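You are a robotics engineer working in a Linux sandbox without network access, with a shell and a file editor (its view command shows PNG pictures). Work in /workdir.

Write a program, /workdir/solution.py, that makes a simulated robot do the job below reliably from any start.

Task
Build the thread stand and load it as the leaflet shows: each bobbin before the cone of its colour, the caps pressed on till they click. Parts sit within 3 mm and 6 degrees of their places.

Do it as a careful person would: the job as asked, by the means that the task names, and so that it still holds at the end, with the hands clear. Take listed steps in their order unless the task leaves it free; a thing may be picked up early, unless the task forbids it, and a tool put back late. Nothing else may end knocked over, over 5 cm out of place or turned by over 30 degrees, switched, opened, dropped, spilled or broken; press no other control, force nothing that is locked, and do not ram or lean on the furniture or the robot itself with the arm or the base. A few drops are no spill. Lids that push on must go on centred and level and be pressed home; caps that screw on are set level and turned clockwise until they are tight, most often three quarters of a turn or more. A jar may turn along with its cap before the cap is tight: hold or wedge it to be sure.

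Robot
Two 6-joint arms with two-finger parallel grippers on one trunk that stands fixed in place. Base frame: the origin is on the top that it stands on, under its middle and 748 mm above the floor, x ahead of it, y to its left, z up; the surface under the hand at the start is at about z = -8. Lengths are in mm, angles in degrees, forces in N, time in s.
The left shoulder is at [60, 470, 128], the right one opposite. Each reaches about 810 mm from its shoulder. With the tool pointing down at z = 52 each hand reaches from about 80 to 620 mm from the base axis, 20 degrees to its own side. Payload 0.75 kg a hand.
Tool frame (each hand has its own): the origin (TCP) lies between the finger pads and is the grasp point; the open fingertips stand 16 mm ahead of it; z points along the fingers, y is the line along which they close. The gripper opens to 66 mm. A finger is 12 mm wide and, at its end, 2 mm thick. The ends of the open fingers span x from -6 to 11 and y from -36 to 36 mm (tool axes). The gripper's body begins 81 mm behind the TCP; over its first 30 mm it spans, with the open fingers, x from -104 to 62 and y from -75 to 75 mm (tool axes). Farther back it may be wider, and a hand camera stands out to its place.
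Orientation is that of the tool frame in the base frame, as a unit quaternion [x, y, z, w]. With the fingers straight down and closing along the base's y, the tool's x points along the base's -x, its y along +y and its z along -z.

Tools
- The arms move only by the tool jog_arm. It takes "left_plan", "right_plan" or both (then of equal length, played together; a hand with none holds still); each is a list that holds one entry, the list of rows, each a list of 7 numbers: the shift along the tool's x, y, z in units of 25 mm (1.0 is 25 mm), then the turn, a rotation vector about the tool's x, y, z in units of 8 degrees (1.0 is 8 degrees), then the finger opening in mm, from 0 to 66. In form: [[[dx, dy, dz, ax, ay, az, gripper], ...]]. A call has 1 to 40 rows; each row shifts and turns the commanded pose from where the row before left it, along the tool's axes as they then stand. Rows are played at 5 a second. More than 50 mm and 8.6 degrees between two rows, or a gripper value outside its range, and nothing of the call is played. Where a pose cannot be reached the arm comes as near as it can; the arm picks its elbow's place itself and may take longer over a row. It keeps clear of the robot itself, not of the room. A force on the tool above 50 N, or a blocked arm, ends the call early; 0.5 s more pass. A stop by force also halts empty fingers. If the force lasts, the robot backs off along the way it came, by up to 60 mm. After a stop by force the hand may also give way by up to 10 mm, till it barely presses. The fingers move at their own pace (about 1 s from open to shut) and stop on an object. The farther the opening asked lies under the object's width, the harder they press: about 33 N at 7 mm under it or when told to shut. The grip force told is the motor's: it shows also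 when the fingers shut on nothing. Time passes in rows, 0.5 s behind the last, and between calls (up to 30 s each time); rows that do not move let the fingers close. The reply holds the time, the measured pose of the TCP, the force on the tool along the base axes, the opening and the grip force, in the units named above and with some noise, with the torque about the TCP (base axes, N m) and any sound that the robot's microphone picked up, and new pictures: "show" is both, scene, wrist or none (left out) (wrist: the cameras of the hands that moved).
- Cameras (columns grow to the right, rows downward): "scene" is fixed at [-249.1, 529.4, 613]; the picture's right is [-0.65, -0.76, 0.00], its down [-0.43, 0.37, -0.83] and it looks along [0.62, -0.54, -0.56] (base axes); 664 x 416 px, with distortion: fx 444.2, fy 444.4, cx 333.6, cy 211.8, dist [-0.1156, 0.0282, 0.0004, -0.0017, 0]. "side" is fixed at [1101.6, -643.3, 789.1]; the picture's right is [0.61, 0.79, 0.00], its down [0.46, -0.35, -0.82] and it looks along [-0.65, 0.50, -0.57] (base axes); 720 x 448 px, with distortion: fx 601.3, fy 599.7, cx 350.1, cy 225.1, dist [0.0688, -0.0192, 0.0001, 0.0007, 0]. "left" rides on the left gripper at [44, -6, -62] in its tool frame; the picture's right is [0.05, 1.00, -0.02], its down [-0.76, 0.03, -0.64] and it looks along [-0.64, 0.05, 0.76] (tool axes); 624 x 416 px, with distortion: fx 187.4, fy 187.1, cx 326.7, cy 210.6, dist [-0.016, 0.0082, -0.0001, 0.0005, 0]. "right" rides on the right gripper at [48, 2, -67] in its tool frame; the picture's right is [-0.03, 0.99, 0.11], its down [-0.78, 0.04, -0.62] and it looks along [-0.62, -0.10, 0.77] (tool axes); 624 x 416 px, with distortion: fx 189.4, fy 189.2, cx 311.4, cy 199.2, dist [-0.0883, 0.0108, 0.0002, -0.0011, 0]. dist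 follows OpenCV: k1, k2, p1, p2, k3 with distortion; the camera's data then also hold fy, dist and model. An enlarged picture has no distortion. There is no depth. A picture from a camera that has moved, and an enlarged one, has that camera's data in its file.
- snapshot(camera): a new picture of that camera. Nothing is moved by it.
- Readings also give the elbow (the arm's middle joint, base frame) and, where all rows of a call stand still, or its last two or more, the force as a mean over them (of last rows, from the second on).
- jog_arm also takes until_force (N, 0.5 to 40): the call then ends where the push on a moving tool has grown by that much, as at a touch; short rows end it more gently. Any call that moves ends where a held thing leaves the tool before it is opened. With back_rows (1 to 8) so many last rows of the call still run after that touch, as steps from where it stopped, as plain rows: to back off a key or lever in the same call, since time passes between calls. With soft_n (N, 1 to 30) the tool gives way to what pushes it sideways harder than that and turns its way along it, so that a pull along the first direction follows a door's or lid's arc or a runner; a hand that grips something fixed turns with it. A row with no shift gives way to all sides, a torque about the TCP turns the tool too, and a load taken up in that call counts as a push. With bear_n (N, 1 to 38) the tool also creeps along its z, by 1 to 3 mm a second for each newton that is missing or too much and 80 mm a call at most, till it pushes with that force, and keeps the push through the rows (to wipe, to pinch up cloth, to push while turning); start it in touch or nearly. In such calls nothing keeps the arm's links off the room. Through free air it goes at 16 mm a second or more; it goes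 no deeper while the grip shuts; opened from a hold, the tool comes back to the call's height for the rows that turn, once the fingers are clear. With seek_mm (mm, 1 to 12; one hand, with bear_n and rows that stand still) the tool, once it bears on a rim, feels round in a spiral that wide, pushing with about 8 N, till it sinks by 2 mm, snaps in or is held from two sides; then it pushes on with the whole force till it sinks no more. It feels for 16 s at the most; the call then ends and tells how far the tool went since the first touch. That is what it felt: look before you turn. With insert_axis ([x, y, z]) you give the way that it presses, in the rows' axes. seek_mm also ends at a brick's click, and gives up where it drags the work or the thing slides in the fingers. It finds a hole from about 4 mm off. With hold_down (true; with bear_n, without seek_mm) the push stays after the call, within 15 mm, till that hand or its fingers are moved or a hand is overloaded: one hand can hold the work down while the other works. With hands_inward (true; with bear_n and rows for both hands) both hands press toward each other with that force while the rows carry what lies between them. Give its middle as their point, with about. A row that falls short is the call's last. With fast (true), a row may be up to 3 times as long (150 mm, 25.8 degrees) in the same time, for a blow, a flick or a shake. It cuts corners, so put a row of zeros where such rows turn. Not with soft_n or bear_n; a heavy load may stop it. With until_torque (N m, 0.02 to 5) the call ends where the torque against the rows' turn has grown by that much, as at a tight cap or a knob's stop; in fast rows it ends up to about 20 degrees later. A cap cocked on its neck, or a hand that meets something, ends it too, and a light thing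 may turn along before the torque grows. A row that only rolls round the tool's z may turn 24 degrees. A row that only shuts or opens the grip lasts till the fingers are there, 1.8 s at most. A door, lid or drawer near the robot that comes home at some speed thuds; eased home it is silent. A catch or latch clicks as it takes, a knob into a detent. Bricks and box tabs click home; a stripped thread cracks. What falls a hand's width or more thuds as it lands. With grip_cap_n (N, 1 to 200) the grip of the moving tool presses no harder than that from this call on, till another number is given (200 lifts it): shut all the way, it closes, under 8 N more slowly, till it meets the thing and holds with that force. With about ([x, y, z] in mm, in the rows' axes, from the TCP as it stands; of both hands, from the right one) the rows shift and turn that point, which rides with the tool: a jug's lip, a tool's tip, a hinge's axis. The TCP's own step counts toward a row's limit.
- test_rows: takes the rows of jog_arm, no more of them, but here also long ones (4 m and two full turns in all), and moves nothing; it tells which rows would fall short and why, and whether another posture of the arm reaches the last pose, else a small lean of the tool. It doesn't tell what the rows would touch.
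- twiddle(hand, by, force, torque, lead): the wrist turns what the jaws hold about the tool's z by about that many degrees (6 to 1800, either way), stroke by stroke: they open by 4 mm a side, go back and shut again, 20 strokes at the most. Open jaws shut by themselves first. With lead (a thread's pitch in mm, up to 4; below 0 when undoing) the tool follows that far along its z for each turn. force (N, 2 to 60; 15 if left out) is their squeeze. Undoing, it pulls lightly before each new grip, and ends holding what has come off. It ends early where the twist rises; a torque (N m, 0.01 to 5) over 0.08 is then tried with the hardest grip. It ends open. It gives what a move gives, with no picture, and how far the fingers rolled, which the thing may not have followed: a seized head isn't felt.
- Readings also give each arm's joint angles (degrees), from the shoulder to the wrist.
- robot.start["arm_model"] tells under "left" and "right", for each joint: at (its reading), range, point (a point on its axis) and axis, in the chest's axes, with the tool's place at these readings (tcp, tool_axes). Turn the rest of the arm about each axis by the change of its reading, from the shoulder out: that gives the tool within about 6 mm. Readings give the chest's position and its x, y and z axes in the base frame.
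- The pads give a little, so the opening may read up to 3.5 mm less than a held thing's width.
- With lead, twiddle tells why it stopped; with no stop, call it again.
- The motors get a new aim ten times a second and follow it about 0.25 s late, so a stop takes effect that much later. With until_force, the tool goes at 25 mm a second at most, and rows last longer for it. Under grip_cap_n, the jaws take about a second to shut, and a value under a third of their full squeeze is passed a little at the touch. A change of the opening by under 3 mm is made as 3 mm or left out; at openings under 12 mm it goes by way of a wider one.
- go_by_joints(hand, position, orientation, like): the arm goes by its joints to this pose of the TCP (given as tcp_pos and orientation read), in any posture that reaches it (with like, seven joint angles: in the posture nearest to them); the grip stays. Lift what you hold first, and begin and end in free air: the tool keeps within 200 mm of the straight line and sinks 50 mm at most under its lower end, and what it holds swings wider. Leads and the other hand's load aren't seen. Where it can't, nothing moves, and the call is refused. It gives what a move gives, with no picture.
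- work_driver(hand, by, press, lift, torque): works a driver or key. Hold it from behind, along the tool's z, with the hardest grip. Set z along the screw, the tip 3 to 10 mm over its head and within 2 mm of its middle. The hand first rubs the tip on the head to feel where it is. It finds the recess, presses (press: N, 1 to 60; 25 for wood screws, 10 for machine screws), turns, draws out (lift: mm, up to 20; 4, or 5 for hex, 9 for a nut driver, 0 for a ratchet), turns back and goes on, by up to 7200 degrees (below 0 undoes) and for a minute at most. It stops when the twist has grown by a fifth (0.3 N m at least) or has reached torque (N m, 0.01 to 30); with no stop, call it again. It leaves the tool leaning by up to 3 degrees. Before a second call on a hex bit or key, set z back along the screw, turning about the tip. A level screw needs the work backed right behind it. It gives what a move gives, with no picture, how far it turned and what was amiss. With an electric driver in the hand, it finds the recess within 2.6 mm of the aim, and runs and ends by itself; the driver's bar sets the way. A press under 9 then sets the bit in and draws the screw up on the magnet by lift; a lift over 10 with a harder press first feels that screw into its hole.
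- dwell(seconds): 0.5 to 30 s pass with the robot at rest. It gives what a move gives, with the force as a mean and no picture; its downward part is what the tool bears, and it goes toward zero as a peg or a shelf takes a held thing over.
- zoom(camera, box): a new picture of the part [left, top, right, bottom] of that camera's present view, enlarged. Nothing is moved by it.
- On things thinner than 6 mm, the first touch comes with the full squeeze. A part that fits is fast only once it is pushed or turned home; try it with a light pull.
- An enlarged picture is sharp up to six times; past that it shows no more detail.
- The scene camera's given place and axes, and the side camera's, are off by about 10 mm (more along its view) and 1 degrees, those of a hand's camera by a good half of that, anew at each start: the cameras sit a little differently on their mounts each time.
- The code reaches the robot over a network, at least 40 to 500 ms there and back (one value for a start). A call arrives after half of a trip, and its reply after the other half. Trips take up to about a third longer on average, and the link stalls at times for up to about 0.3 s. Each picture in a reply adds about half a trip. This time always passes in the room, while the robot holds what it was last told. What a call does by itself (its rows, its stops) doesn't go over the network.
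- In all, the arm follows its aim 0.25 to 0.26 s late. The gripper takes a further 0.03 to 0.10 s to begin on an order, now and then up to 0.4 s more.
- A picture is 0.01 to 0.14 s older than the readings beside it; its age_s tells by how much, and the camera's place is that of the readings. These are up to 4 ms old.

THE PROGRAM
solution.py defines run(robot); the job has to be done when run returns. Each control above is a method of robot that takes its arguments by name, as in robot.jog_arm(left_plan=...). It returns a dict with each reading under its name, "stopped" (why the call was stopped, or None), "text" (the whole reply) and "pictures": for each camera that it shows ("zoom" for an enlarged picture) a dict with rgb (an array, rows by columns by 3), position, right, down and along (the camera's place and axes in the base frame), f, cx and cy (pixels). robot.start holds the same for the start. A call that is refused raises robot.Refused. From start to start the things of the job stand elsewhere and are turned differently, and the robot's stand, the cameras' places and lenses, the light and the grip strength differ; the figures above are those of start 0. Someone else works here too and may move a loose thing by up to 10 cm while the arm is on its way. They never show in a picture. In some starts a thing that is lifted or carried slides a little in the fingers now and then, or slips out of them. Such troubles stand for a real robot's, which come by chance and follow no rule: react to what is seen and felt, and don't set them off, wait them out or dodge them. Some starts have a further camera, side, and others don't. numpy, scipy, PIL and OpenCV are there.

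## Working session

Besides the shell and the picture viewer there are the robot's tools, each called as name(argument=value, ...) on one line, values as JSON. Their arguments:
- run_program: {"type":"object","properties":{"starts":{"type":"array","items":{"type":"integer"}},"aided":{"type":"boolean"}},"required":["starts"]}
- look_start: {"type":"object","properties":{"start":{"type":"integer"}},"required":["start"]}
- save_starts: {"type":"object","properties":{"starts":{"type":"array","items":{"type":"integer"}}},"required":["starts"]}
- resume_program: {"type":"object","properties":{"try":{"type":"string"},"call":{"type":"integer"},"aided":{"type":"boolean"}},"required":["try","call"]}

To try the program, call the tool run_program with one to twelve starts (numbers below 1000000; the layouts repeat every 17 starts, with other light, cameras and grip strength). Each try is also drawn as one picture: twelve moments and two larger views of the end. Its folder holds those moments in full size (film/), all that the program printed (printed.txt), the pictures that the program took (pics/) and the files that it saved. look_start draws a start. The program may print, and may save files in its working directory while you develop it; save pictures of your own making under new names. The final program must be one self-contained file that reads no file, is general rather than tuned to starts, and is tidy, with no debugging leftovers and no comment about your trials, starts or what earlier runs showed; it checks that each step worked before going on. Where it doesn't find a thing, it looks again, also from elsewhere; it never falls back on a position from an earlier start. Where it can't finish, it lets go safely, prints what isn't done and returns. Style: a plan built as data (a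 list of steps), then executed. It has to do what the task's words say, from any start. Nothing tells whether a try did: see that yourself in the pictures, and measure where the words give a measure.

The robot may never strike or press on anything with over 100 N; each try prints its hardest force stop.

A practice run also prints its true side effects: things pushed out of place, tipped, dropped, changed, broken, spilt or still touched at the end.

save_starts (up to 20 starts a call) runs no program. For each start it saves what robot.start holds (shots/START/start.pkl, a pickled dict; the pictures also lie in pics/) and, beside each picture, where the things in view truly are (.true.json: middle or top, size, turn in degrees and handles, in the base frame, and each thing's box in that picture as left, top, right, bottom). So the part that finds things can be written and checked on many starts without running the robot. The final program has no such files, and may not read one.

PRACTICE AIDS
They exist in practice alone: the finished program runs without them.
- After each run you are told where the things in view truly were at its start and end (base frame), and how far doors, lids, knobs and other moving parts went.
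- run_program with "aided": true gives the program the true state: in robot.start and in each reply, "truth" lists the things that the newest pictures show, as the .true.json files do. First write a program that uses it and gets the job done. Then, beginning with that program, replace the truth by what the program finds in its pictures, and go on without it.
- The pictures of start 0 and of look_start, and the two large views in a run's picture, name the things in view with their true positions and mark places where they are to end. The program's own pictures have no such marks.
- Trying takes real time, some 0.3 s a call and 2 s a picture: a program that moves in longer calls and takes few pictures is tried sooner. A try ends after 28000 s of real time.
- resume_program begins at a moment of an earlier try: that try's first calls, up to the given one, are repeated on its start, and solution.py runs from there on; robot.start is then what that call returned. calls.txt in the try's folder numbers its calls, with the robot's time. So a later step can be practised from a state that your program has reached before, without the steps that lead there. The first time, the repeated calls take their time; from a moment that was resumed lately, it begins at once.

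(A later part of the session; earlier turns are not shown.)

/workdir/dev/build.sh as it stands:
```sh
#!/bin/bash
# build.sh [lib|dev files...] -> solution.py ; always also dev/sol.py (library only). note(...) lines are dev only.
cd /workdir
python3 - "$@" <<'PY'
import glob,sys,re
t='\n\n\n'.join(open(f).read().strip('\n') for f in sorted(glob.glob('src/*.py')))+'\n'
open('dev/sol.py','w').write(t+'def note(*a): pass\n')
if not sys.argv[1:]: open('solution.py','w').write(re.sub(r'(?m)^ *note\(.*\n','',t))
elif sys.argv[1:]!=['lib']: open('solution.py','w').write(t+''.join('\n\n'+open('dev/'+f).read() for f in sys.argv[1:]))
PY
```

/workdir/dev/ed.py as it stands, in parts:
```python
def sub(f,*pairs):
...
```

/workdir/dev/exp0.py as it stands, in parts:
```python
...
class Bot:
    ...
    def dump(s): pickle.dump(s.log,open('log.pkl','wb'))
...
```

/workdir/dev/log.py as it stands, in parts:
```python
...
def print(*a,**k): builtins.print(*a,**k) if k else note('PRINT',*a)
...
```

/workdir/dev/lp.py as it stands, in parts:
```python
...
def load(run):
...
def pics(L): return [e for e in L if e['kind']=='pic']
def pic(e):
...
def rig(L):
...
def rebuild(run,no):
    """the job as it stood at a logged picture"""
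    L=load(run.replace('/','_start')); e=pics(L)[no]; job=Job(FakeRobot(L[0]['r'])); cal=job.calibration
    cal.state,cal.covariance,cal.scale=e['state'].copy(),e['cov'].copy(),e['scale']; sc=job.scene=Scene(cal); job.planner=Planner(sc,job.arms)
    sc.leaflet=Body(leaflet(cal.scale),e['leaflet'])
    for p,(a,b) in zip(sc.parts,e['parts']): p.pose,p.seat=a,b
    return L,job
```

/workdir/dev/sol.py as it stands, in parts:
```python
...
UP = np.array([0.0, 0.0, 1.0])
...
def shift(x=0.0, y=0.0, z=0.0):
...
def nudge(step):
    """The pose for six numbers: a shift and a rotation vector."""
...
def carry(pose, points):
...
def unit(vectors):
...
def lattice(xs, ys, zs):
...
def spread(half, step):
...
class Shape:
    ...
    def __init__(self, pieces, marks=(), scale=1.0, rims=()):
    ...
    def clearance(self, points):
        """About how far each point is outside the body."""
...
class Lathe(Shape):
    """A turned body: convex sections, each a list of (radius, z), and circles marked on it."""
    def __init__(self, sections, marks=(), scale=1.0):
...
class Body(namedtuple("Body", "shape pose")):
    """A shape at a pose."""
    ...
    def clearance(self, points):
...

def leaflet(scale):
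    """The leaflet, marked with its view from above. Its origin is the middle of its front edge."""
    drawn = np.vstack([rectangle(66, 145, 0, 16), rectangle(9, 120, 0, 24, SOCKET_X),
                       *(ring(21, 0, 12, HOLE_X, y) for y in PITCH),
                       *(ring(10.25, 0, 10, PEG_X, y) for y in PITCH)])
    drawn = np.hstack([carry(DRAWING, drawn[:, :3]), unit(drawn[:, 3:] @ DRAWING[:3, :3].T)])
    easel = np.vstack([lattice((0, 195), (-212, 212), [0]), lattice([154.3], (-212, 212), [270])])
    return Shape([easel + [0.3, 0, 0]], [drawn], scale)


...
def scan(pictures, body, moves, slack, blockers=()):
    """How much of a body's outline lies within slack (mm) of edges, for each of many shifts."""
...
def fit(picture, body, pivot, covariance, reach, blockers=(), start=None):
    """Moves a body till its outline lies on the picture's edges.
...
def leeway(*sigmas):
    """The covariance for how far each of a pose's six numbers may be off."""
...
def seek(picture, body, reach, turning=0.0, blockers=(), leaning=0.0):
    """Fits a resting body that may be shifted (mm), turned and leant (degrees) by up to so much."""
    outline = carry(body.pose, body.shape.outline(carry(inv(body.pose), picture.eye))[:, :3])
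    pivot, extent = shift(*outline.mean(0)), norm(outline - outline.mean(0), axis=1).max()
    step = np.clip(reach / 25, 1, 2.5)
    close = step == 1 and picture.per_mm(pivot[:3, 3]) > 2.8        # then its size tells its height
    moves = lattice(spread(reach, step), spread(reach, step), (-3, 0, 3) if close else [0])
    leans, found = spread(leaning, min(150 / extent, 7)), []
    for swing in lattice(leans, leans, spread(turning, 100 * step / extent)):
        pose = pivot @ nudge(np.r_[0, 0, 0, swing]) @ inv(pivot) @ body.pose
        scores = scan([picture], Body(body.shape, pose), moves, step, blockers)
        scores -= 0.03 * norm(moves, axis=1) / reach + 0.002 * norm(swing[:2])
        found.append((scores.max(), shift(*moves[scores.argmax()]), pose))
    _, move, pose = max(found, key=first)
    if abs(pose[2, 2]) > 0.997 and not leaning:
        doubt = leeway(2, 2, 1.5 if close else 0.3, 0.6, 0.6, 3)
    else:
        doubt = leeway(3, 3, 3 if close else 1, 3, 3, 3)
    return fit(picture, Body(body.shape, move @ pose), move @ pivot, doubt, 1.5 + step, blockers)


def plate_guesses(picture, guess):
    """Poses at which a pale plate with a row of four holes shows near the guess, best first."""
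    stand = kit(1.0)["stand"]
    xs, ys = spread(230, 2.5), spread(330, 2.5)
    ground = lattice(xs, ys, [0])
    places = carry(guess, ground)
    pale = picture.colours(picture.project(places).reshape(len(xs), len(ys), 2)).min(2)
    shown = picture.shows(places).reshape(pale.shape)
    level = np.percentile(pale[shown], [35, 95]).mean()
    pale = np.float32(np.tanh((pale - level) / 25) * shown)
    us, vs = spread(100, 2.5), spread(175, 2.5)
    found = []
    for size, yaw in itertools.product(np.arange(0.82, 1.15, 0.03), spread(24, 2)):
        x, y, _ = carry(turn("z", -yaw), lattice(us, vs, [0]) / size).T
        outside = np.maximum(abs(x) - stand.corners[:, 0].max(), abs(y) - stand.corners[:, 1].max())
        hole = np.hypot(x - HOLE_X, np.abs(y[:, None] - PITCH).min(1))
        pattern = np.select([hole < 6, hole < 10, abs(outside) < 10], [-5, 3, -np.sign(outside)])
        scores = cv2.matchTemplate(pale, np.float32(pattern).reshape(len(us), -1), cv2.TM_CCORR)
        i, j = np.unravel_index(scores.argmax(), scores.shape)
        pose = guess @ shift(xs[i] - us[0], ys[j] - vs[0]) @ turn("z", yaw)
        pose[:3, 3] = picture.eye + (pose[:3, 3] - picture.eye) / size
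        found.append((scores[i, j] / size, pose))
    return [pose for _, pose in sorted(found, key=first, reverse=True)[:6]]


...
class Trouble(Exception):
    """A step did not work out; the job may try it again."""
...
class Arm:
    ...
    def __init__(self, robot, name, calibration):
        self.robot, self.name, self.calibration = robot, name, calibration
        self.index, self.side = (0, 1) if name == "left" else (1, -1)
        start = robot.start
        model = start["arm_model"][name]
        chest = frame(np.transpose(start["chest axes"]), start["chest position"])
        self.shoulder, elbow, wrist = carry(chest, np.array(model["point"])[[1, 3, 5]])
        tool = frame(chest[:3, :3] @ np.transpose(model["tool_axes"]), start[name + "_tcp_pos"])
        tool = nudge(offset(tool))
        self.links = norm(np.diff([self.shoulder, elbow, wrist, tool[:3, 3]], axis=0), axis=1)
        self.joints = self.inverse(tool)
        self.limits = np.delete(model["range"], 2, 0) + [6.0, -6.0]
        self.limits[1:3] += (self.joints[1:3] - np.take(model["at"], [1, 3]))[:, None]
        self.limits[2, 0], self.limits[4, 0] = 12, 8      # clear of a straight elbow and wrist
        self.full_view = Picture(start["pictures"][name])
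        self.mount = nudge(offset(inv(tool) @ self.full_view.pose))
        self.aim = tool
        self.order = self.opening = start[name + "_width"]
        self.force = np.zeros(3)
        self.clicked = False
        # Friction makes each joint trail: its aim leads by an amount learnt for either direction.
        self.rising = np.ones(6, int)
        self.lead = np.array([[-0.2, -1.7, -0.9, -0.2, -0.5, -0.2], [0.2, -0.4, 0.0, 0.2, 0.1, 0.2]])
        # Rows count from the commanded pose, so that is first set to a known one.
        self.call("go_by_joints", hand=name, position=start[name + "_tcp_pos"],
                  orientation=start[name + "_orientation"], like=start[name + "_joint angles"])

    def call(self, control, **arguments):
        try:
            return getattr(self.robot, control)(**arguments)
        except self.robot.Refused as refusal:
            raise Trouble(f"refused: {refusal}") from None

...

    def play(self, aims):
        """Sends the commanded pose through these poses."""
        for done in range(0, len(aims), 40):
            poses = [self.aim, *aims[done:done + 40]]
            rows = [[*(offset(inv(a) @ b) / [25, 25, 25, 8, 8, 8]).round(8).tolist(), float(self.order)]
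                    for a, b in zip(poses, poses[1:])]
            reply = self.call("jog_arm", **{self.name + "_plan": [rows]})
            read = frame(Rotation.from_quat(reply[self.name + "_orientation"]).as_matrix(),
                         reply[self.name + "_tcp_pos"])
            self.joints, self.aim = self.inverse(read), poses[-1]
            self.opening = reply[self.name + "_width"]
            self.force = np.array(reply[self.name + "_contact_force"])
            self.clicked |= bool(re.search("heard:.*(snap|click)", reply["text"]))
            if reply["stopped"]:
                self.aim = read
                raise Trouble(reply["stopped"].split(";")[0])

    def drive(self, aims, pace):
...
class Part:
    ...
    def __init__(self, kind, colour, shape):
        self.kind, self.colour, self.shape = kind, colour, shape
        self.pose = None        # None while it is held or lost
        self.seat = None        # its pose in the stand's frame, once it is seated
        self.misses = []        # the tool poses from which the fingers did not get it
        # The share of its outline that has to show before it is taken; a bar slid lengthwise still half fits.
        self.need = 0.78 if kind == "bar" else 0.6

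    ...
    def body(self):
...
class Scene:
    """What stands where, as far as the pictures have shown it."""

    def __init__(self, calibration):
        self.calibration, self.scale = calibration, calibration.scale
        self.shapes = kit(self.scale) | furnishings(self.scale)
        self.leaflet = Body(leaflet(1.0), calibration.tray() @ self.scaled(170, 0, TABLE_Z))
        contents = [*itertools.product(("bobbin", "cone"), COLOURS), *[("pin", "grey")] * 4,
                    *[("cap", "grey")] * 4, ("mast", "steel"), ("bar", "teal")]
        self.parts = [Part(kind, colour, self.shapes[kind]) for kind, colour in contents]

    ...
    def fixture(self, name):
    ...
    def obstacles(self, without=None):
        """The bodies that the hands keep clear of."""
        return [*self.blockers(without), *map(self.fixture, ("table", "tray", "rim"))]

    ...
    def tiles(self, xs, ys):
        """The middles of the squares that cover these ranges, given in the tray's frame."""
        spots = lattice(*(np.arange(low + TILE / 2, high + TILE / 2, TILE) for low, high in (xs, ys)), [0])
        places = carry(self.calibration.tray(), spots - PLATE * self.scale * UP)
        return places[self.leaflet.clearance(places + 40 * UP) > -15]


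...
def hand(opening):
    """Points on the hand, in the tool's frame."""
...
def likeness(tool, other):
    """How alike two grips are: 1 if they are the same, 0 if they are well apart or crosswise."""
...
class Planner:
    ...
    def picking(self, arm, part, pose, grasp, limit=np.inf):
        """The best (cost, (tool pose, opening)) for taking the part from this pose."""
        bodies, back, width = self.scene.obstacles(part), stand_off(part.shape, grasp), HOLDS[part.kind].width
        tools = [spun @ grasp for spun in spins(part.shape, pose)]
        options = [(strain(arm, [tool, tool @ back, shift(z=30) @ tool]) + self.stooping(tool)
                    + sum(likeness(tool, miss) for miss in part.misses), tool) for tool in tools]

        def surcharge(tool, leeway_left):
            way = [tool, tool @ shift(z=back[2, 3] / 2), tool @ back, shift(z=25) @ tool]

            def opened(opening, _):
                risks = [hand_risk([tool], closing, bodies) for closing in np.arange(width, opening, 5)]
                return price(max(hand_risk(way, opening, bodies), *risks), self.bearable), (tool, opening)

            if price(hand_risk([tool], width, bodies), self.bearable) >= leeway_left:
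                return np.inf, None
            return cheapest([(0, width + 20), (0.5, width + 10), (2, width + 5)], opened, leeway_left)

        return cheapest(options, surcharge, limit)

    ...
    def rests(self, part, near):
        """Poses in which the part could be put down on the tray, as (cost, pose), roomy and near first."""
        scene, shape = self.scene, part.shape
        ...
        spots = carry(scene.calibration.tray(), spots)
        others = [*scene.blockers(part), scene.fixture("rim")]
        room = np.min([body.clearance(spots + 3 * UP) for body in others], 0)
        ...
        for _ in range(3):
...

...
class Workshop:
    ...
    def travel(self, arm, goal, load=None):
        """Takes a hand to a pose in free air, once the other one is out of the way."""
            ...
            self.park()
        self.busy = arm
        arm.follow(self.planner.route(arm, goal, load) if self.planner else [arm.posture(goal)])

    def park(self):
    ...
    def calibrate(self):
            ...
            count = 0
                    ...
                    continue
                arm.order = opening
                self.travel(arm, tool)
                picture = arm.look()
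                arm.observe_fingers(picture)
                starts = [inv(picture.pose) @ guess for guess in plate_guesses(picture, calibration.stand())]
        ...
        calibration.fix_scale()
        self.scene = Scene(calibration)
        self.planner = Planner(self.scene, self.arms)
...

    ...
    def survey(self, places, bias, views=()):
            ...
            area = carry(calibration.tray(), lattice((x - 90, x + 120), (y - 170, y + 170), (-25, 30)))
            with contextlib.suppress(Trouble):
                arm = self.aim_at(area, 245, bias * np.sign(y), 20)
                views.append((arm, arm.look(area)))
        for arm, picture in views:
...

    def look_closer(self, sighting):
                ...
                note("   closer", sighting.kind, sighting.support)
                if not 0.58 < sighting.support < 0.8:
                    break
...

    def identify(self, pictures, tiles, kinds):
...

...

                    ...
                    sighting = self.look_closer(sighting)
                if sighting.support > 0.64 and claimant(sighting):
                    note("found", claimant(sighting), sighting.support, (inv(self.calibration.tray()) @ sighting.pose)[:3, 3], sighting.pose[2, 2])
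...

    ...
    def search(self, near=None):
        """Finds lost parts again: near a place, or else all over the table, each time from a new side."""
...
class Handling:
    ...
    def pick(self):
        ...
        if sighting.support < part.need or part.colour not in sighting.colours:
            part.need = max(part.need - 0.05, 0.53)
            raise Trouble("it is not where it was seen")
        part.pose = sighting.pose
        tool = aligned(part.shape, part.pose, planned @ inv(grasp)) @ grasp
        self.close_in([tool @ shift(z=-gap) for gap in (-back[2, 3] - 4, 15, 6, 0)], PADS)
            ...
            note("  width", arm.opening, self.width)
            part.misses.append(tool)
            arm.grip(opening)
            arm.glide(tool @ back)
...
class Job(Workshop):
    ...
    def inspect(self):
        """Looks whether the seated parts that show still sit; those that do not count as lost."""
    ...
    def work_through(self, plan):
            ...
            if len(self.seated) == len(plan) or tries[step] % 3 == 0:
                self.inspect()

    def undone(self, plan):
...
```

run_program(starts=[181], aided=true)

```text
start 181: the program ran to its end; ended at 115 s after 253 calls; force stops 0; side effects: none; picture: runs/026_start181/film.png
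truly, at the start (base frame, mm): thread stand base middle [297.0, -13.0, 44.0], turned -91.0 degrees; spool pin middle [393.0, 347.0, 53.0], turned -90.0 degrees; red thread cone middle [390.0, -346.0, 33.0], turned -155.0 degrees; red bobbin middle [226.0, -311.0, 7.0], turned -23.0 degrees; spool pin middle [463.0, 270.0, 7.0], turned 126.0 degrees; yellow thread cone middle [353.0, -214.0, 33.0], turned -89.0 degrees; yellow bobbin middle [234.0, -255.0, 7.0], turned -87.0 degrees; spool pin middle [314.0, 196.0, 51.0], turned 154.0 degrees; green thread cone middle [274.0, -312.0, 33.0], turned 174.0 degrees; green bobbin middle [177.0, -229.0, 7.0], turned 83.0 degrees; spool pin middle [378.0, 196.0, 51.0], turned 0.0 degrees; blue thread cone middle [300.0, -211.0, 33.0], turned -176.0 degrees; blue bobbin middle [331.0, -264.0, 7.0], turned 120.0 degrees; mast rod middle [348.0, 320.0, 52.0], turned -147.0 degrees; thread guide bar middle [175.0, -11.0, 8.0], turned -91.0 degrees; spool cap middle [157.0, 340.0, 10.0], turned 27.0 degrees
truly, at the end (base frame, mm): thread stand base middle [297.0, -13.0, 44.0], turned -91.0 degrees; spool pin middle [393.0, 347.0, 53.0], turned -90.0 degrees; red thread cone middle [390.0, -346.0, 33.0], turned -155.0 degrees; red bobbin middle [226.0, -311.0, 7.0], turned -23.0 degrees; spool pin middle [463.0, 270.0, 7.0], turned 126.0 degrees; yellow thread cone middle [353.0, -214.0, 33.0], turned -89.0 degrees; yellow bobbin middle [234.0, -255.0, 7.0], turned -87.0 degrees; spool pin middle [314.0, 196.0, 51.0], turned 154.0 degrees; green thread cone middle [274.0, -312.0, 33.0], turned 174.0 degrees; green bobbin middle [177.0, -229.0, 7.0], turned 83.0 degrees; spool pin middle [378.0, 196.0, 51.0], turned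 0.0 degrees; blue thread cone middle [300.0, -211.0, 33.0], turned -176.0 degrees; blue bobbin middle [331.0, -264.0, 7.0], turned 120.0 degrees; mast rod middle [348.0, 320.0, 52.0], turned -147.0 degrees; thread guide bar middle [175.0, -11.0, 8.0], turned -91.0 degrees; spool cap middle [157.0, 340.0, 10.0], turned 27.0 degrees
left hand would fall short: row 1, 2, 3, 4, 5, 6, 7, 8, 9, 10, 11, 12, 13, 14, 15, 16, 17, 18, 19, 20, 21, 22, 23, 24, 25, 26 (row 1: joint 6 at its end (1 is at the shoulder); short by 73.0 mm and 40.0 degrees; no clear posture reaches the last pose from here)
left hand would fall short: row 23, 24, 25, 26 (row 23: the arm would meet the robot's body; short by 7.0 mm and 0.0 degrees; no clear posture reaches the last pose from here)
left hand would fall short: row 13, 14, 15, 16, 17, 18, 19, 20, 21, 22, 23, 24, 25, 26 (row 13: the arm would meet the robot's body; short by 4.0 mm and 0.0 degrees; no clear posture reaches the last pose from here)
left hand would fall short: row 1, 2, 3, 4, 5, 6, 7, 8, 9, 10, 11, 12, 13, 14, 15, 16, 17, 18, 19, 20, 21, 22, 23, 24, 25, 26 (row 1: joint 6 at its end (1 is at the shoulder); short by 46.0 mm and 23.0 degrees; no clear posture reaches the last pose from here)
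left hand would fall short: row 23, 24, 25, 26 (row 23: the arm would meet the robot's body; short by 4.0 mm and 0.0 degrees; no clear posture reaches the last pose from here; it does with the tool turned by [-8.0, 29.0, 0.0] degrees about the base axes)
```

```bash
cd /workdir; dev/build.sh log.py; cd dev; cat > bd.py <<'EOF'
from lp import *
import re
np.set_printoptions(precision=0,suppress=True,linewidth=200)
out=pickle.load(open('../runs/026_start181/body.pkl','rb')); L=load('025_start181'); cal,A=rig(L); a=A['left']; print(a.shoulder)
B=[];k=0
for b in(-55,0):
  for z in(5,50,100,150,200):
    o=f'b{b} z{z}: '
    for h in(-150,-90,-45,0,45,90):
      o+=f' | h{h}:'
      for tilt in(-20,0,25):
        poses,t=out[k];k+=1; m=re.search(r'\(row (\d+): ([^;]*); short by ([\d.]+)',t)
        if not m: o+='   -'; continue
        if 'body' not in m[2]: o+='   j'; continue
        p=poses[int(m[1])-1]; r=norm((p[:3,3]-a.shoulder)[:2]); o+=' %3d'%(r+float(m[3])); B.append(('base',shift(*float(m[3])*unit(poses[int(m[1])-2][:3,3]-p[:3,3]))@p))
    print(o)
for z in(5,80,160):
  o=f'pole z{z}'
  for h in(-150,-90,-45,0,45,90):
    o+=f' | h{h}:'
    for tilt in(0,25):
      for ax in(0,1):
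        poses,t=out[k];k+=1; m=re.search(r'\(row (\d+): ([^;]*); short by ([\d.]+)',t)
        if not m: o+='   -'; continue
        if 'body' not in m[2]: o+='   j'; continue
        p=poses[int(m[1])-1]; o+=' %3d'%(p[ax,3]+float(m[3])); B.append(('pole',shift(*float(m[3])*unit(poses[int(m[1])-2][:3,3]-p[:3,3]))@p))
  print(o)
pickle.dump(B,open('/tmp/B.pkl','wb'))
from collections import Counter
print(Counter(re.sub(r'[\d.]+','N',m[0]) for _,t in out for m in [re.search(r'\(row (\d+): ([^;]*);',t)] if m))
EOF
python3 bd.py; python3 mont.py /tmp/a.png 2 760 ../start0/pics/000_side.png ../start0/pics/000_scene.png
```

```text
[ 60. 470. 128.]
b-55 z5:  | h-150:   j   j   j | h-90: 185 191 192 | h-45: 143 167 199 | h0: 119 172 206 | h45: 162 178 206 | h90: 191 191 183
b-55 z50:  | h-150:   j   j   j | h-90: 170 173 173 | h-45: 144 154 184 | h0: 128 130 157 | h45: 156 168 189 | h90: 173 171 169
b-55 z100:  | h-150:   j   j   j | h-90: 149 149 151 | h-45: 129 137 130 | h0: 114 121 116 | h45: 142 146 142 | h90: 148 149 149
b-55 z150:  | h-150:   j   j   j | h-90:  92  64  81 | h-45:  57  61  99 | h0:  49  49  53 | h45:  58  62  98 | h90:  78  64  94
b-55 z200:  | h-150:   j   j   j | h-90:  40   -  48 | h-45:   -   -  76 | h0:   -   -   - | h45:   -   -  76 | h90:  45   -  47
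b0 z5:  | h-150: 239 164 140 | h-90: 185 185 188 | h-45: 157 173 199 | h0: 120 168 202 | h45: 159 174 202 | h90: 188 186 185
b0 z50:  | h-150: 175 158 140 | h-90: 167 168 169 | h-45: 153 162 181 | h0: 127 129 157 | h45: 154 165 185 | h90: 169 168 167
b0 z100:  | h-150: 127 133 136 | h-90: 145 146 144 | h-45: 137 141 137 | h0: 118 122 115 | h45: 142 144 140 | h90: 142 144 145
b0 z150:  | h-150:  87  56  46 | h-90:  91  65  80 | h-45:  57  59  99 | h0:  49  48  57 | h45:  57  61  98 | h90:  79  65  94
b0 z200:  | h-150:  63   -   - | h-90:  41   -  48 | h-45:   -   -  75 | h0:   -   -  26 | h45:   -   -  76 | h90:  43   -  46
pole z5 | h-150:   j   j   j   j | h-90: 127 106  53  75 | h-45:  84 126  52  55 | h0: 106  90 105  72 | h45: 105 106 124 104 | h90:  88 106 127 124
pole z80 | h-150:   j   j   j   j | h-90:  98  66  37   - | h-45:  44 112  25  24 | h0:  72  61  68  52 | h45:  70  75  84  76 | h90:  50  46  95  80
pole z160 | h-150:   j   j   j   j | h-90:  70  70   -   - | h-45:  17   -   -   - | h0:  44  46   -  24 | h45:  37   -  57  62 | h90:  22   -  68  57
Counter({"(row N: the arm would meet the robot's body;": 197, '(row N: joint N at its end (N is at the shoulder);': 27})
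```

View /tmp/a.png

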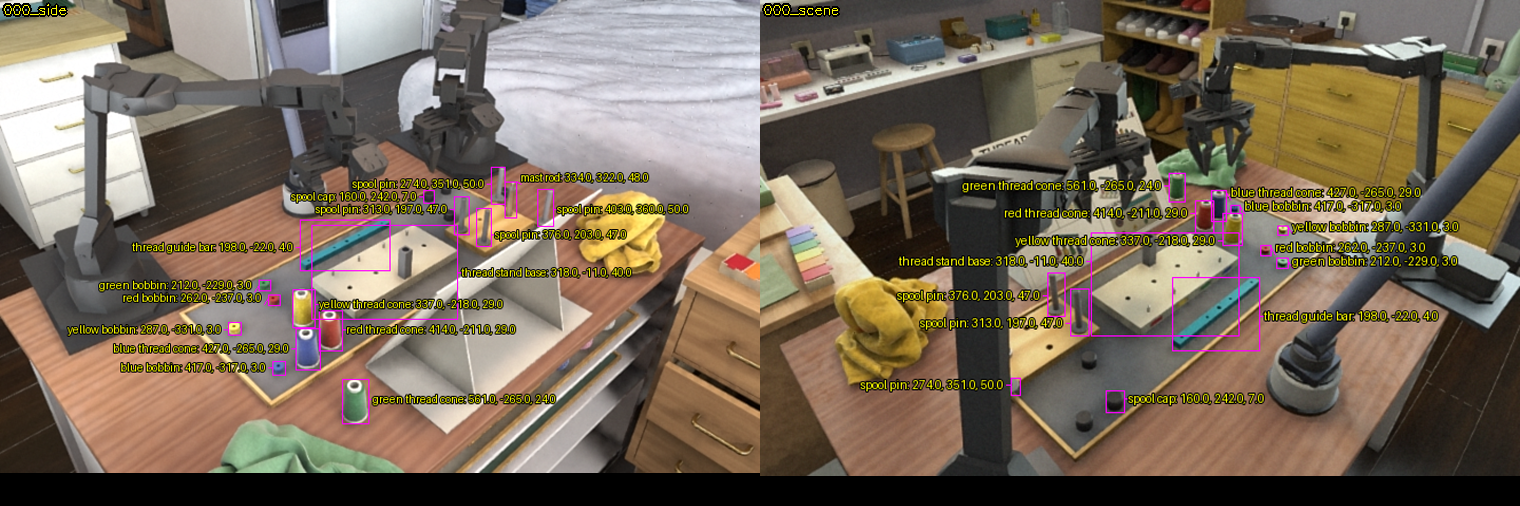

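```bash
cd /workdir/dev; cat > bd2.py <<'EOF'
from lp import *
from scipy.optimize import differential_evolution as de
np.set_printoptions(precision=0,suppress=True,linewidth=200)
B=pickle.load(open('/tmp/B.pkl','rb')); H=hand(66)
for name,c in(('base',np.array([60,470])),('pole',np.zeros(2))):
    P=np.array([carry(p,H) for n,p in B if n==name]); r=norm(P[...,:2]-c,axis=2); z=P[...,2]
    def cl(x):
        return np.minimum(np.minimum(np.maximum(r-x[0],z-x[1]),np.maximum(r-x[2],z-x[3])),np.maximum(r-x[4],z-x[5])).min(1)
    def f(x):
        d=cl(x); return (np.where(d>0,4,1)*d**2).mean()
    s=de(f,[(20,140),(20,120),(10,120),(80,200),(0,80),(150,400)],seed=1,maxiter=120,popsize=12); print(name,s.x,s.fun); print(cl(s.x))
EOF
python3 bd2.py; grep -A3 "pick grey cap" ../runs/025_start180/o.txt | cut -c1-120; sed -n '395,$p' ../runs/025_start181/o.txt | grep -v "push\|off" | sed -n '35,50p;95,140p' | cut -c1-150
```

```text
base [117.  84.  74. 134.   4. 338.] 19.39858454851725
[ -7.  -1.   0. -12. -11.  -8. -11.  -7.  -2.   5.  -1.  -4.  -1.  -1.  -9.   1.   2.   4.  -9.  -8.  -1.   2.  -6.  -9.   1.   2.   3.   3.   1.   0.   1.   0.  -0.   1.   0.  -5.   1.   1.  -9.
   1.   1.  -1.   1.   0.  -2.   1.   0.  -2.   1.   0.   2.   1.  -3.  -2.   1.   0.   1.  -1.   0.  -2.  -2.  -1.   2.   1.  -0.  -0.  -1.  -7.  -0.  -7.  -7.  -4.   1.  -6.  -8. -12. -11.  -6.
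   3.  -5.  -8.  -4.  -6.  -7.  -9.   4.   2.  -1.  -1.  -0.  -1.  -3.  -1.   1.  -7.  -9.  -0.   0.  -1.   0.  -1.  -1.   0.   2.   2.   1.   0.  -2.   1.   1.  -2.   2.   1.  -9.   1.   1.  -1.
   1.   0.  -2.   4.   0.  -3.   1.   0.  -2.   1.   0.   2.   1.  -3.  -3.   1.   0.   1.   0.   0.  -2.  -1.  -2.  -2.   2.  -3.   1.  -1.  -0.]
pole [ 56.  51.  37. 107.  10. 263.] 46.219392489368474
[ 1.  0. -3. -0. -1.  1. -4.  3.  0. -0.  1. -0.  0.  0. -3.  2. -3.  0. -8. -1. -4.  2. -5. -3. -1. -4. -9. -5. -2. -2. -1. -5.  1. -9.  2. -1. -2. -8. -4. -0. 19. -0. -7. -3. -3. -5. -6. -7.  2.
 -6. -7.]
[469 p90] pick grey cap left 1.10 0.87 [-0.3 0.1 0.7] tilt 25.00 True
[470 p90]       off [-0.2 -1.2 0.7]
[471 p90]       off [-0.1 0.2 -0.2]
[472 p90]   at [-0.2 -0.3 0.0]
--
[541 p98] pick grey cap left 0.20 0.86 [1.3 -0.1 0.9] tilt 15.00 True
[542 p98]       off [1.1 0.2 0.2]
[543 p98]       off [0.0 0.4 0.1]
[544 p98]   at [0.2 0.4 0.1]
--
[588 p104] pick grey cap left 0.00 0.84 [0.9 -0.2 0.6] tilt 5.00 True
[589 p104]       off [-0.3 1.1 -0.8]
[590 p104]       off [-0.1 0.3 0.1]
[591 p104]   at [0.1 0.0 -0.2]
--
[633 p110] pick grey cap left 0.26 0.80 [0.9 -0.2 0.8] tilt 15.00 False
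[634 p110]       off [0.4 0.2 0.3]
[635 p110]       off [-0.1 -0.2 0.2]
[636 p110]   at [0.3 -0.1 0.2]
[1119 p188]     poise 4 0.67 [-0.2 0.5] [-1.3 -4.4 -1.4] 0.40
[1122 p188]   peck [-0.0 -1.6 -7.4] -1.50 1.90
[1131 p189]   load 0.92 143 [-0.6 -0.0 -0.5 0.2 0.5 0.0]
[1131 p189]   miss [-0.3 0.9 0.2] 1.02
[1131 p189]    press 10 5.10 [-0.3 0.9 0.2]
[1133 p189]   home [0.3 1.6 0.1] False
[1135 p190]   free [-1.0 0.5 0.0] 0.56
[1138 p191]   sits yellow cone None 0.87 [0.3 2.5 0.6 -1.2 0.3 0.0]
[1140 p192] pick green cone right 0.00 0.94 [0.5 0.2 2.6] tilt 15.00 True
[1143 p192]   at [-0.1 0.3 0.5]
[1146 p192]    !! ['heard: thud', 'stopped in row 11 (right hand): the held thing left the tool; the commanded pose is now the measured one']
[1146 p192] TROUBLE green cone stopped in row 11 (right hand): the held thing left the tool
[1154 p195] search 3 ['green cone']
[1154 p195] gone blue cone
[1154 p195]   maybe cone 0.96
[1154 p195] found blue cone 0.96 [-14.0 -170.0 -21.4] 1.00
[1280 p214]   at [0.4 0.8 -0.2]
[1286 p216]   load 0.78 87 [0.3 0.2 2.0 0.5 -4.3 0.0]
[1286 p216]   target 0.95 0 [0.4 0.2 0.4] stand True [-0.2 -0.3 -0.0]
[1293 p216]     poise 6 2.67 [-0.1 0.2] [-0.8 2.1 0.2] 1.40
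[1297 p216]   peck [1.3 -2.9 -0.5] 8.10 0.65
[1298 p216]   wiggle [-0.8 1.3 -10.8] 3.10 2.39
[1302 p217]   load 0.85 87 [-0.0 0.3 -0.2 0.2 -0.1 -0.0]
[1302 p217]   miss [0.4 -0.8 1.5] 1.83
[1302 p217]    press 0 5.60 [0.4 -0.8 1.5]
[1304 p217]   home [0.9 -1.7 1.6] False
[1306 p218]   free [2.0 -0.5 0.0] 0.59
[1309 p219]   sits grey cap None 0.86 [0.1 -0.3 1.9 0.1 -0.2 0.0]
[1315 p219]     poise 3 0.73 [1.1 -0.7] [-2.4 4.0 0.4] 2.80
[1322 p219]    !! ['heard: snap']
[1322 p219]    press 36 29.20 [-1.2 0.5 -1.8]
[1325 p219]   click_home 36 True
[1327 p220] pick grey cap left 0.82 0.82 [0.7 -0.5 2.4] tilt 5.00 True
[1330 p220]   at [-0.5 0.4 -0.5]
[1335 p222]   load 0.91 84 [-0.4 0.5 -0.1 0.3 -0.4 0.0]
[1335 p222]   target 0.91 0 [0.2 0.1 -0.1] stand True [0.1 0.2 -0.0]
[1343 p222]     poise 7 0.92 [-0.4 0.2] [0.4 -2.2 1.0] 0.80
[1346 p222]   peck [-0.4 1.7 -7.5] -2.00 2.45
[1350 p223]   load 0.87 84 [0.5 -0.3 -0.1 0.0 0.1 0.0]
[1350 p223]   miss [0.0 -1.9 2.2] 2.14
[1350 p223]    press 0 6.00 [0.0 -1.9 2.2]
[1352 p223]   home [0.7 -2.5 2.2] False
[1354 p224]   free [2.0 0.0 1.0] 0.57
[1357 p225]   sits grey cap None 0.83 [0.0 -0.4 1.9 0.2 -0.1 0.0]
[1364 p225]     poise 4 2.99 [0.2 -0.3] [-0.9 1.5 0.5] 1.60
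[1371 p225]    !! ['heard: snap']
[1371 p225]    press 36 22.60 [-0.4 0.6 -1.3]
[1374 p225]   click_home 36 True
[1376 p226]    leaning 0.40 0.62 9.24
[1376 p226] pick grey cap left 1.75 0.40 [2.2 -1.8 -3.6] tilt 15.00 False
[1376 p226] TROUBLE grey cap it is not where it was seen
[1382 p229] search 3 ['grey cap']
[1382 p229]   maybe cap 0.60
[1384 p230]    leaning 0.68 0.68 0.57
[1384 p230]    closer cap 0.68
[1384 p230] CUT
[1384 p230] end cpu 224 t 2870 mem 369
```

```bash
cd /workdir/dev; python3 v.py 3 520 025/181:23,24,25,26,226,230
```

```text
(no output)
```

View /tmp/a.png

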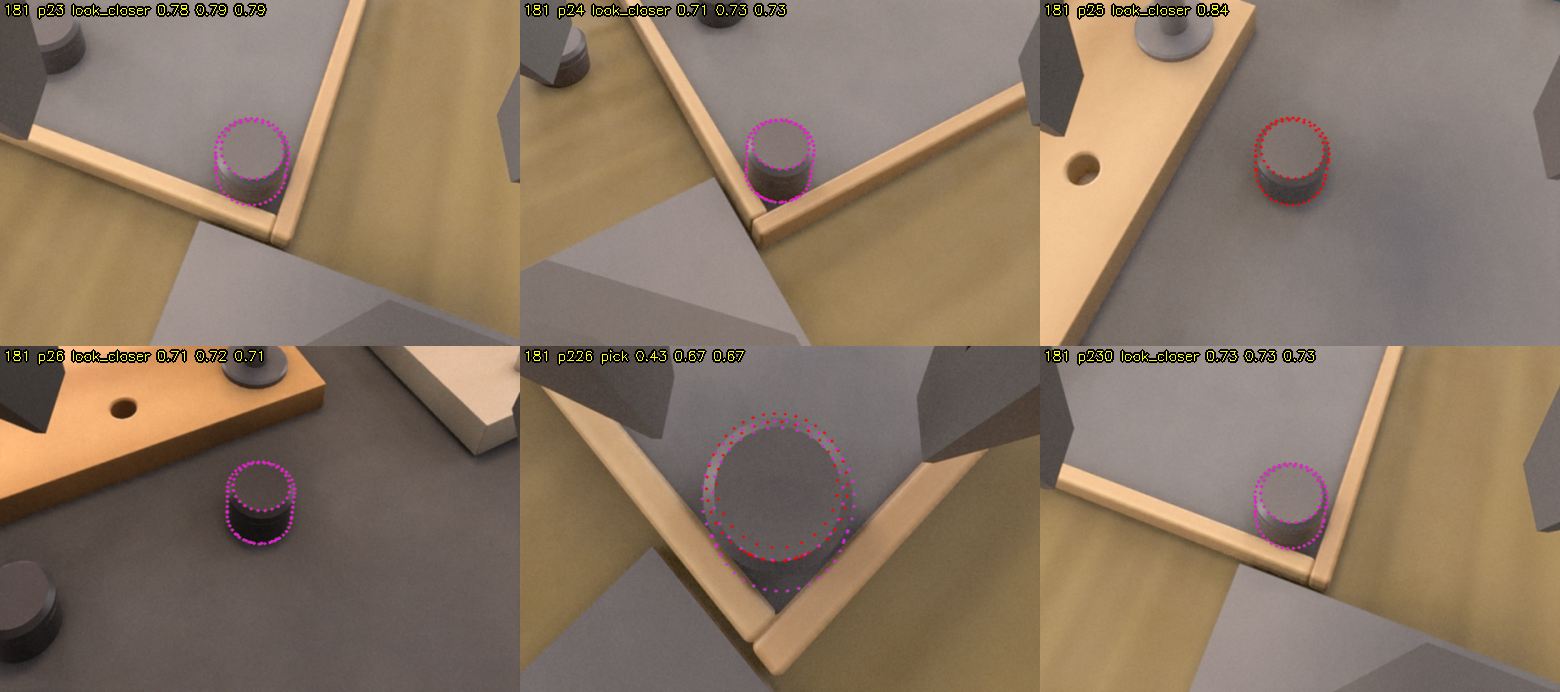

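```bash
cd /workdir; echo refuted; grep -h "refuted" runs/02[2345]*/o.txt | awk '{print $5,$4}' | sort -n | tr '\n' ' '; echo; echo found;  grep -h "] found" runs/02[2345]*/o.txt | awk '{print $6,$5}' | sort -n | head -40 | tr '\n' ' '; echo; cd dev; python3 - <<'EOF'
from lp import *
np.set_printoptions(precision=1,suppress=True,linewidth=200)
L=load('025_start181'); E=pics(L)
for n in (23,24,26,226,220):
    P=pic(E[n]); print(n,P.size,P.grain,P.lens[0,0])
P=pic(E[226]); im=P.rgb
ims=[np.uint8(np.clip((im-np.median(im))*4+128,0,255))[:,:,::-1], cv2.cvtColor(np.max(P.strokes,0),cv2.COLOR_GRAY2BGR)]
P=pic(E[24]); im=P.rgb
ims2=[np.uint8(np.clip((im-np.median(im))*3+128,0,255))[:,:,::-1], cv2.cvtColor(np.max(P.strokes,0),cv2.COLOR_GRAY2BGR)]
w=min(a.shape[1] for a in ims+ims2)
cv2.imwrite('/tmp/a.png',np.vstack([np.hstack([a[:,:w] for a in ims]),np.hstack([a[:,:w] for a in ims2])]))
EOF
```

```text
refuted
0.19 pin 0.20 pin 0.25 cap 0.27 pin 0.27 pin 0.28 pin 0.30 pin 0.30 pin 0.34 pin 0.34 pin 0.35 pin 0.36 pin 0.38 pin 0.38 pin 0.39 pin 0.40 pin 0.41 pin 0.41 pin 0.42 pin 0.43 pin 0.44 pin 0.44 pin 0.44 pin 0.45 pin 0.46 pin 0.48 pin 0.48 pin 0.50 pin 0.51 pin 0.53 pin 0.87 pin 0.88 pin 
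found
0.66 cap 0.67 cap 0.70 pin 0.72 mast 0.73 mast 0.76 cap 0.76 cap 0.76 mast 0.76 mast 0.77 cap 0.77 cap 0.77 mast 0.77 mast 0.77 mast 0.77 mast 0.77 mast 0.77 mast 0.77 pin 0.77 pin 0.77 pin 0.77 pin 0.78 bar 0.78 bobbin 0.78 bobbin 0.78 bobbin 0.78 cap 0.78 cap 0.78 cap 0.78 cap 0.78 cap 0.78 cap 0.78 cap 0.78 mast 0.78 mast 0.78 mast 0.78 mast 0.78 mast 0.78 pin 0.79 bar 0.79 bobbin 
23 [624 414] 1.408932 736.6
24 [624 414] 1.4117709 731.0
26 [624 414] 1.3925604 732.2
226 [624 414] 1.3702021 731.0
220 [624 414] 1.3603569 700.3
```

View /tmp/a.png

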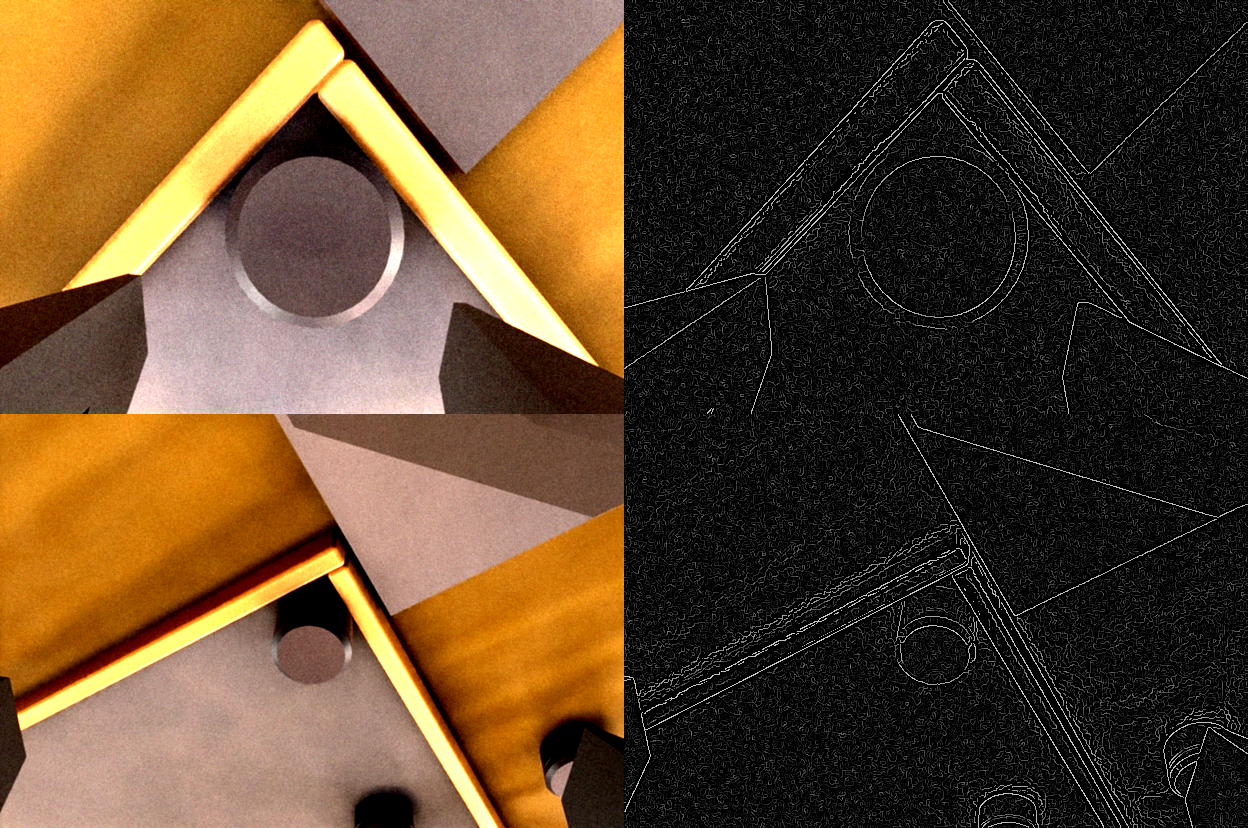

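```bash
cd /workdir && cp -r src /tmp/src025 && cat > /tmp/e.py <<'EOF'
import sys; sys.path.insert(0,'/workdir/dev')
from ed import sub
sub('10','''def leaflet(scale):''','''def trunk(shoulders):
    """The room that the robot keeps clear round the plinths of its arms and round its post."""
    plinth = Lathe([[(119, -20), (119, 84)], [(76, 84), (76, 134)], [(10, 134), (10, 340)]])
    post = Lathe([[(58, -20), (58, 51)], [(38, 51), (38, 107)], [(20, 107), (20, 500)]])
    return [Body(post, shift()), *(Body(plinth, shift(x, y)) for x, y, _ in shoulders)]


def leaflet(scale):''')
sub('20',('''    moves = lattice(spread(reach, step), spread(reach, step), (-3, 0, 3)''','''def plate_guesses'''),
'''    leans, matches = spread(leaning, min(150 / extent, 7)), []
    for height in (-3, 0, 3) if close else [0]:
        moves, found = lattice(spread(reach, step), spread(reach, step), [height]), []
        for swing in lattice(leans, leans, spread(turning, 100 * step / extent)):
            pose = pivot @ nudge(np.r_[0, 0, 0, swing]) @ inv(pivot) @ body.pose
            scores = scan([picture], Body(body.shape, pose), moves, step, blockers)
            scores -= 0.03 * norm(moves, axis=1) / reach + 0.002 * norm(swing[:2])
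            found.append((scores.max(), shift(*moves[scores.argmax()]), pose))
        _, move, pose = max(found, key=first)
        if abs(pose[2, 2]) > 0.997 and not leaning:
            doubt = leeway(2, 2, 1.5 if close else 0.3, 0.6, 0.6, 3)
        else:
            doubt = leeway(3, 3, 3 if close else 1, 3, 3, 3)
        matches.append(fit(picture, Body(body.shape, move @ pose), move @ pivot, doubt, 1.5 + step, blockers))
    return max(matches, key=lambda match: match.support)


''')
sub('30',('''        # Rows count from the commanded pose, so''','''    def call('''),'''
''',
'''        self.aim = tool
''','''        self.aim = tool         # the commanded pose, from which rows count
        self.adrift = start     # the readings at which the aim was last guessed; None once it is sure
''',
'''    def play(self, aims):''','''    def anchor(self):
        """Sets the commanded pose to the aim, where that was only guessed."""
        if self.adrift:
            with contextlib.suppress(Trouble):
                self.call("go_by_joints", hand=self.name, position=self.aim[:3, 3].tolist(),
                          orientation=Rotation.from_matrix(self.aim[:3, :3]).as_quat().tolist(),
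                          like=self.adrift[self.name + "_joint angles"])
                self.adrift = None

    def play(self, aims):''',
'''            if reply["stopped"]:
                self.aim = read
                raise Trouble(reply["stopped"].split(";")[0])
''','''            if reply["stopped"] or "short by" in reply["text"]:
                self.aim, self.adrift = read, reply
                raise Trouble((reply["stopped"] or "the arm fell short").split(";")[0])
''')
sub('40','''    def __init__(self, calibration):
        self.calibration, self.scale = calibration, calibration.scale
''','''    def __init__(self, calibration, shoulders):
        self.calibration, self.scale = calibration, calibration.scale
        self.trunk = trunk(shoulders)
''','''("table", "tray", "rim"))]''','''("table", "tray", "rim")), *self.trunk]''',
'''        return places[self.leaflet.clearance(places + 40 * UP) > -15]''',
'''        room = np.min([body.clearance(places + 40 * UP) for body in (self.leaflet, *self.trunk)], 0)
        return places[room > -15]''')
sub('50','''scene.fixture("rim")]''','''scene.fixture("rim"), *scene.trunk]''')
sub('55','''        self.busy = arm
''','''        self.busy = arm
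        arm.anchor()
''','''Scene(calibration)''','''Scene(calibration, [arm.shoulder for arm in self.arms])''',
'''sighting.support > 0.64 and''','''sighting.support > 0.6 and''',
'''if not 0.58 < sighting.support < 0.8''','''if not 0.52 < sighting.support < 0.8''')
sub('60','''            part.need = max(part.need - 0.05, 0.53)
            raise Trouble("it is not where it was seen")
        part.pose = sighting.pose
''','''            part.need = max(part.need - 0.07, 0.3)
            raise Trouble("it is not where it was seen")
        if sighting.support > 0.53:
            part.pose = sighting.pose
''','''        arm.order = opening
        self.workshop.travel(arm, planned @ back)
''','''        arm.order = opening
        part.tried.append(planned)
        self.workshop.travel(arm, planned @ back)
''','''            part.misses.append(tool)
''','',
'''                self.inspect()
''','''                with contextlib.suppress(Trouble):
                    self.inspect()
''')
sub('40','''self.misses = []        # the tool poses from which the fingers did not get it''','''self.tried = []         # the tool poses from which it was to be taken; a new try uses another''')
sub('50','''sum(likeness(tool, miss) for miss in part.misses)''','''sum(likeness(tool, tried) for tried in part.tried)''')
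sub('/workdir/dev/lp.py','Scene(cal)','Scene(cal,[a.shoulder for a in job.arms])')
EOF
python3 /tmp/e.py && dev/build.sh log.py && grep -n "Scene(\|misses" dev/*.py | grep -v "^dev/sol.py" | cut -c1-120; cat dev/pk.py | head -30; cat dev/mc.py
```

```text
dev/lp.py:52:    cal.state,cal.covariance,cal.scale=e['state'].copy(),e['cov'].copy(),e['scale']; sc=job.scene=Scene(cal
dev/t2.py:7:    L=load(run); cal,A=recal(L); cal.fix_scale(); sc=Scene(cal)
dev/t6.py:9:        cal.state=e['state']; cal.scale=e['scale']; sc=job.scene=job.scene or Scene(cal); a=job.arms[e['hand
# pk.py run : pecks in radial/tangential terms
import sys,re,glob,numpy as np
num=lambda s:[float(x) for x in re.findall(r'-?\d+\.?\d*',s)]
rows=[]
for f in sorted(glob.glob('/workdir/runs/'+sys.argv[1].replace('/','_start')+'*/o.txt')):
    cur=None
    for l in open(f):
        m=re.match(r'\[(\d+) p(-?\d+)\] +(\S+) ?(.*)',l)
        if not m: continue
        c,p,k,r=m.groups(); w=r.split()
        if k=='pick':
            cur=dict(run=f.split('/')[3][9:],kind=w[1],arm=w[2],tilt=float(w[-2]),pecks=[],p=p); rows.append(cur); s=1 if w[2]=='right' else -1; R=np.array([[.55,s*.83],[-s*.83,.55]])
        elif k=='poise': po=num(r)
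        elif k=='target': tg=R@num(r)[2:4]
        elif k=='peck': v=num(r); cur['pecks'].append((R@v[:2],v[2],v[3],v[4],po[0],po[1],tg))
        elif k=='miss': cur['miss']=R@num(r)[:2]
for kind in('bobbin','pin','cone','cap','mast','bar'):
    K=[r for r in rows if r['kind']==kind and r['pecks']]
    if not K: continue
    ok=np.array([p[0] for r in K for p in r['pecks'] if p[1]<-2.8]); 
    print(kind,len(K),'parts',sum(len(r['pecks']) for r in K),'pecks; entered at',ok.mean(0).round(2),ok.std(0).round(2),'poise calls',np.mean([p[4] for r in K for p in r['pecks']]).round(1))
    if len(sys.argv)>2:
      for r in K:
        if len(r['pecks'])>=int(sys.argv[2]): print('  ',r['run'],'p'+r['p'],'t%.0f'%r['tilt'],' '.join('(%.1f %.1f z%.1f F%.0f)'%(*p[0],p[1],p[2]) for p in r['pecks']))
# mc.py seed n : drop parts at random and see whether the planner finds a way
from t2 import *
def job_for(run):
    L,cal,A,sc,P=setup(run); job=Job(FakeRobot(L[0]['r'])); job.calibration=cal; job.arms=list(A.values()); job.scene=sc; job.planner=Planner(sc,job.arms)
    poses,ls,lp_=pickle.load(open(f'/tmp/parts{run}.pkl','rb')); sc.leaflet=Body(leaflet(ls),lp_); job.search=lambda *a:None
    return job,poses
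def case(job,poses,seed):
    rng=np.random.default_rng(seed); sc=job.scene; cal=job.calibration; plan=build_plan(COLOURS); k=rng.integers(17)
    for p,q in zip(sc.parts,poses): p.pose,p.seat=q,None
    for step in plan[:k+1]:
        part=next(p for p in sc.parts if (p.kind,p.colour)==step[:2] and p.seat is None)
        if step is not plan[k]: part.seat=sc.scaled(*step.seat)
    a=part.pose[:3,3]; b=(cal.stand()@sc.scaled(*step.seat))[:3,3]; part.pose=None
    relief=Relief(x for x in sc.obstacles() if x.shape.height<70 and x.shape.radius>90)
    lean=part.shape.lying if part.kind in('pin','mast') else rng.choice([0,part.shape.lying,180*(part.kind=='cap')],p=[.2,.5,.3])
    while True:
        at=a+rng.uniform()*(b-a)+rng.normal(0,35,3); at[2]=cal.tray()[2,3]-PLATE*sc.scale
        (pose,mv),=sc.restings(part.kind,lean,rng.uniform(0,360),at[None],relief); pose=shift(*mv[0])@pose; pts=carry(pose,part.shape.points)
        if all(x.clearance(pts).min()>-1.5 for x in sc.obstacles()): break
    part.pose=pose; return step,part
if __name__=='__main__':
  for n,run in enumerate([r for r in RUNS if r[-3:] in('102','107','108','110','111','117')]):
    job,poses=job_for(run)
    for seed in range(100*n,100*n+int(sys.argv[1])):
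        if sys.argv[2:] and str(seed) not in sys.argv[2:]: continue
        step,part=case(job,poses,seed); t0=time.time()
        o=f"{seed} {part.kind} {carry(inv(job.calibration.tray()),part.body.middle).round().astype(int)} ax{part.pose[2,2]:.1f}/{bearing(part.pose[:3,2]):.0f}"
        for k in range(6):
            try: p,tr,rest=job.choose(step)
            except Trouble as t: o+=' FAIL'; break
            o+=f" {'' if p is part else p.kind[:2]+':'}{tr.arm.name[0]}{(180-angle(tr.grasp[:3,2],UP))*(1 if tr.grasp[2,0]<0 else -1):.0f}/{tr.cost:.1f}"
            if rest is None and p is part: break
            if p is not part and p.kind==part.kind: p.pose=None; o=o[:o.rindex(' ')]
            else: p.pose=rest; o+='>'
        else: o+=' LOOP'
        print(o,'%.0fs'%(time.time()-t0),flush=True)
```

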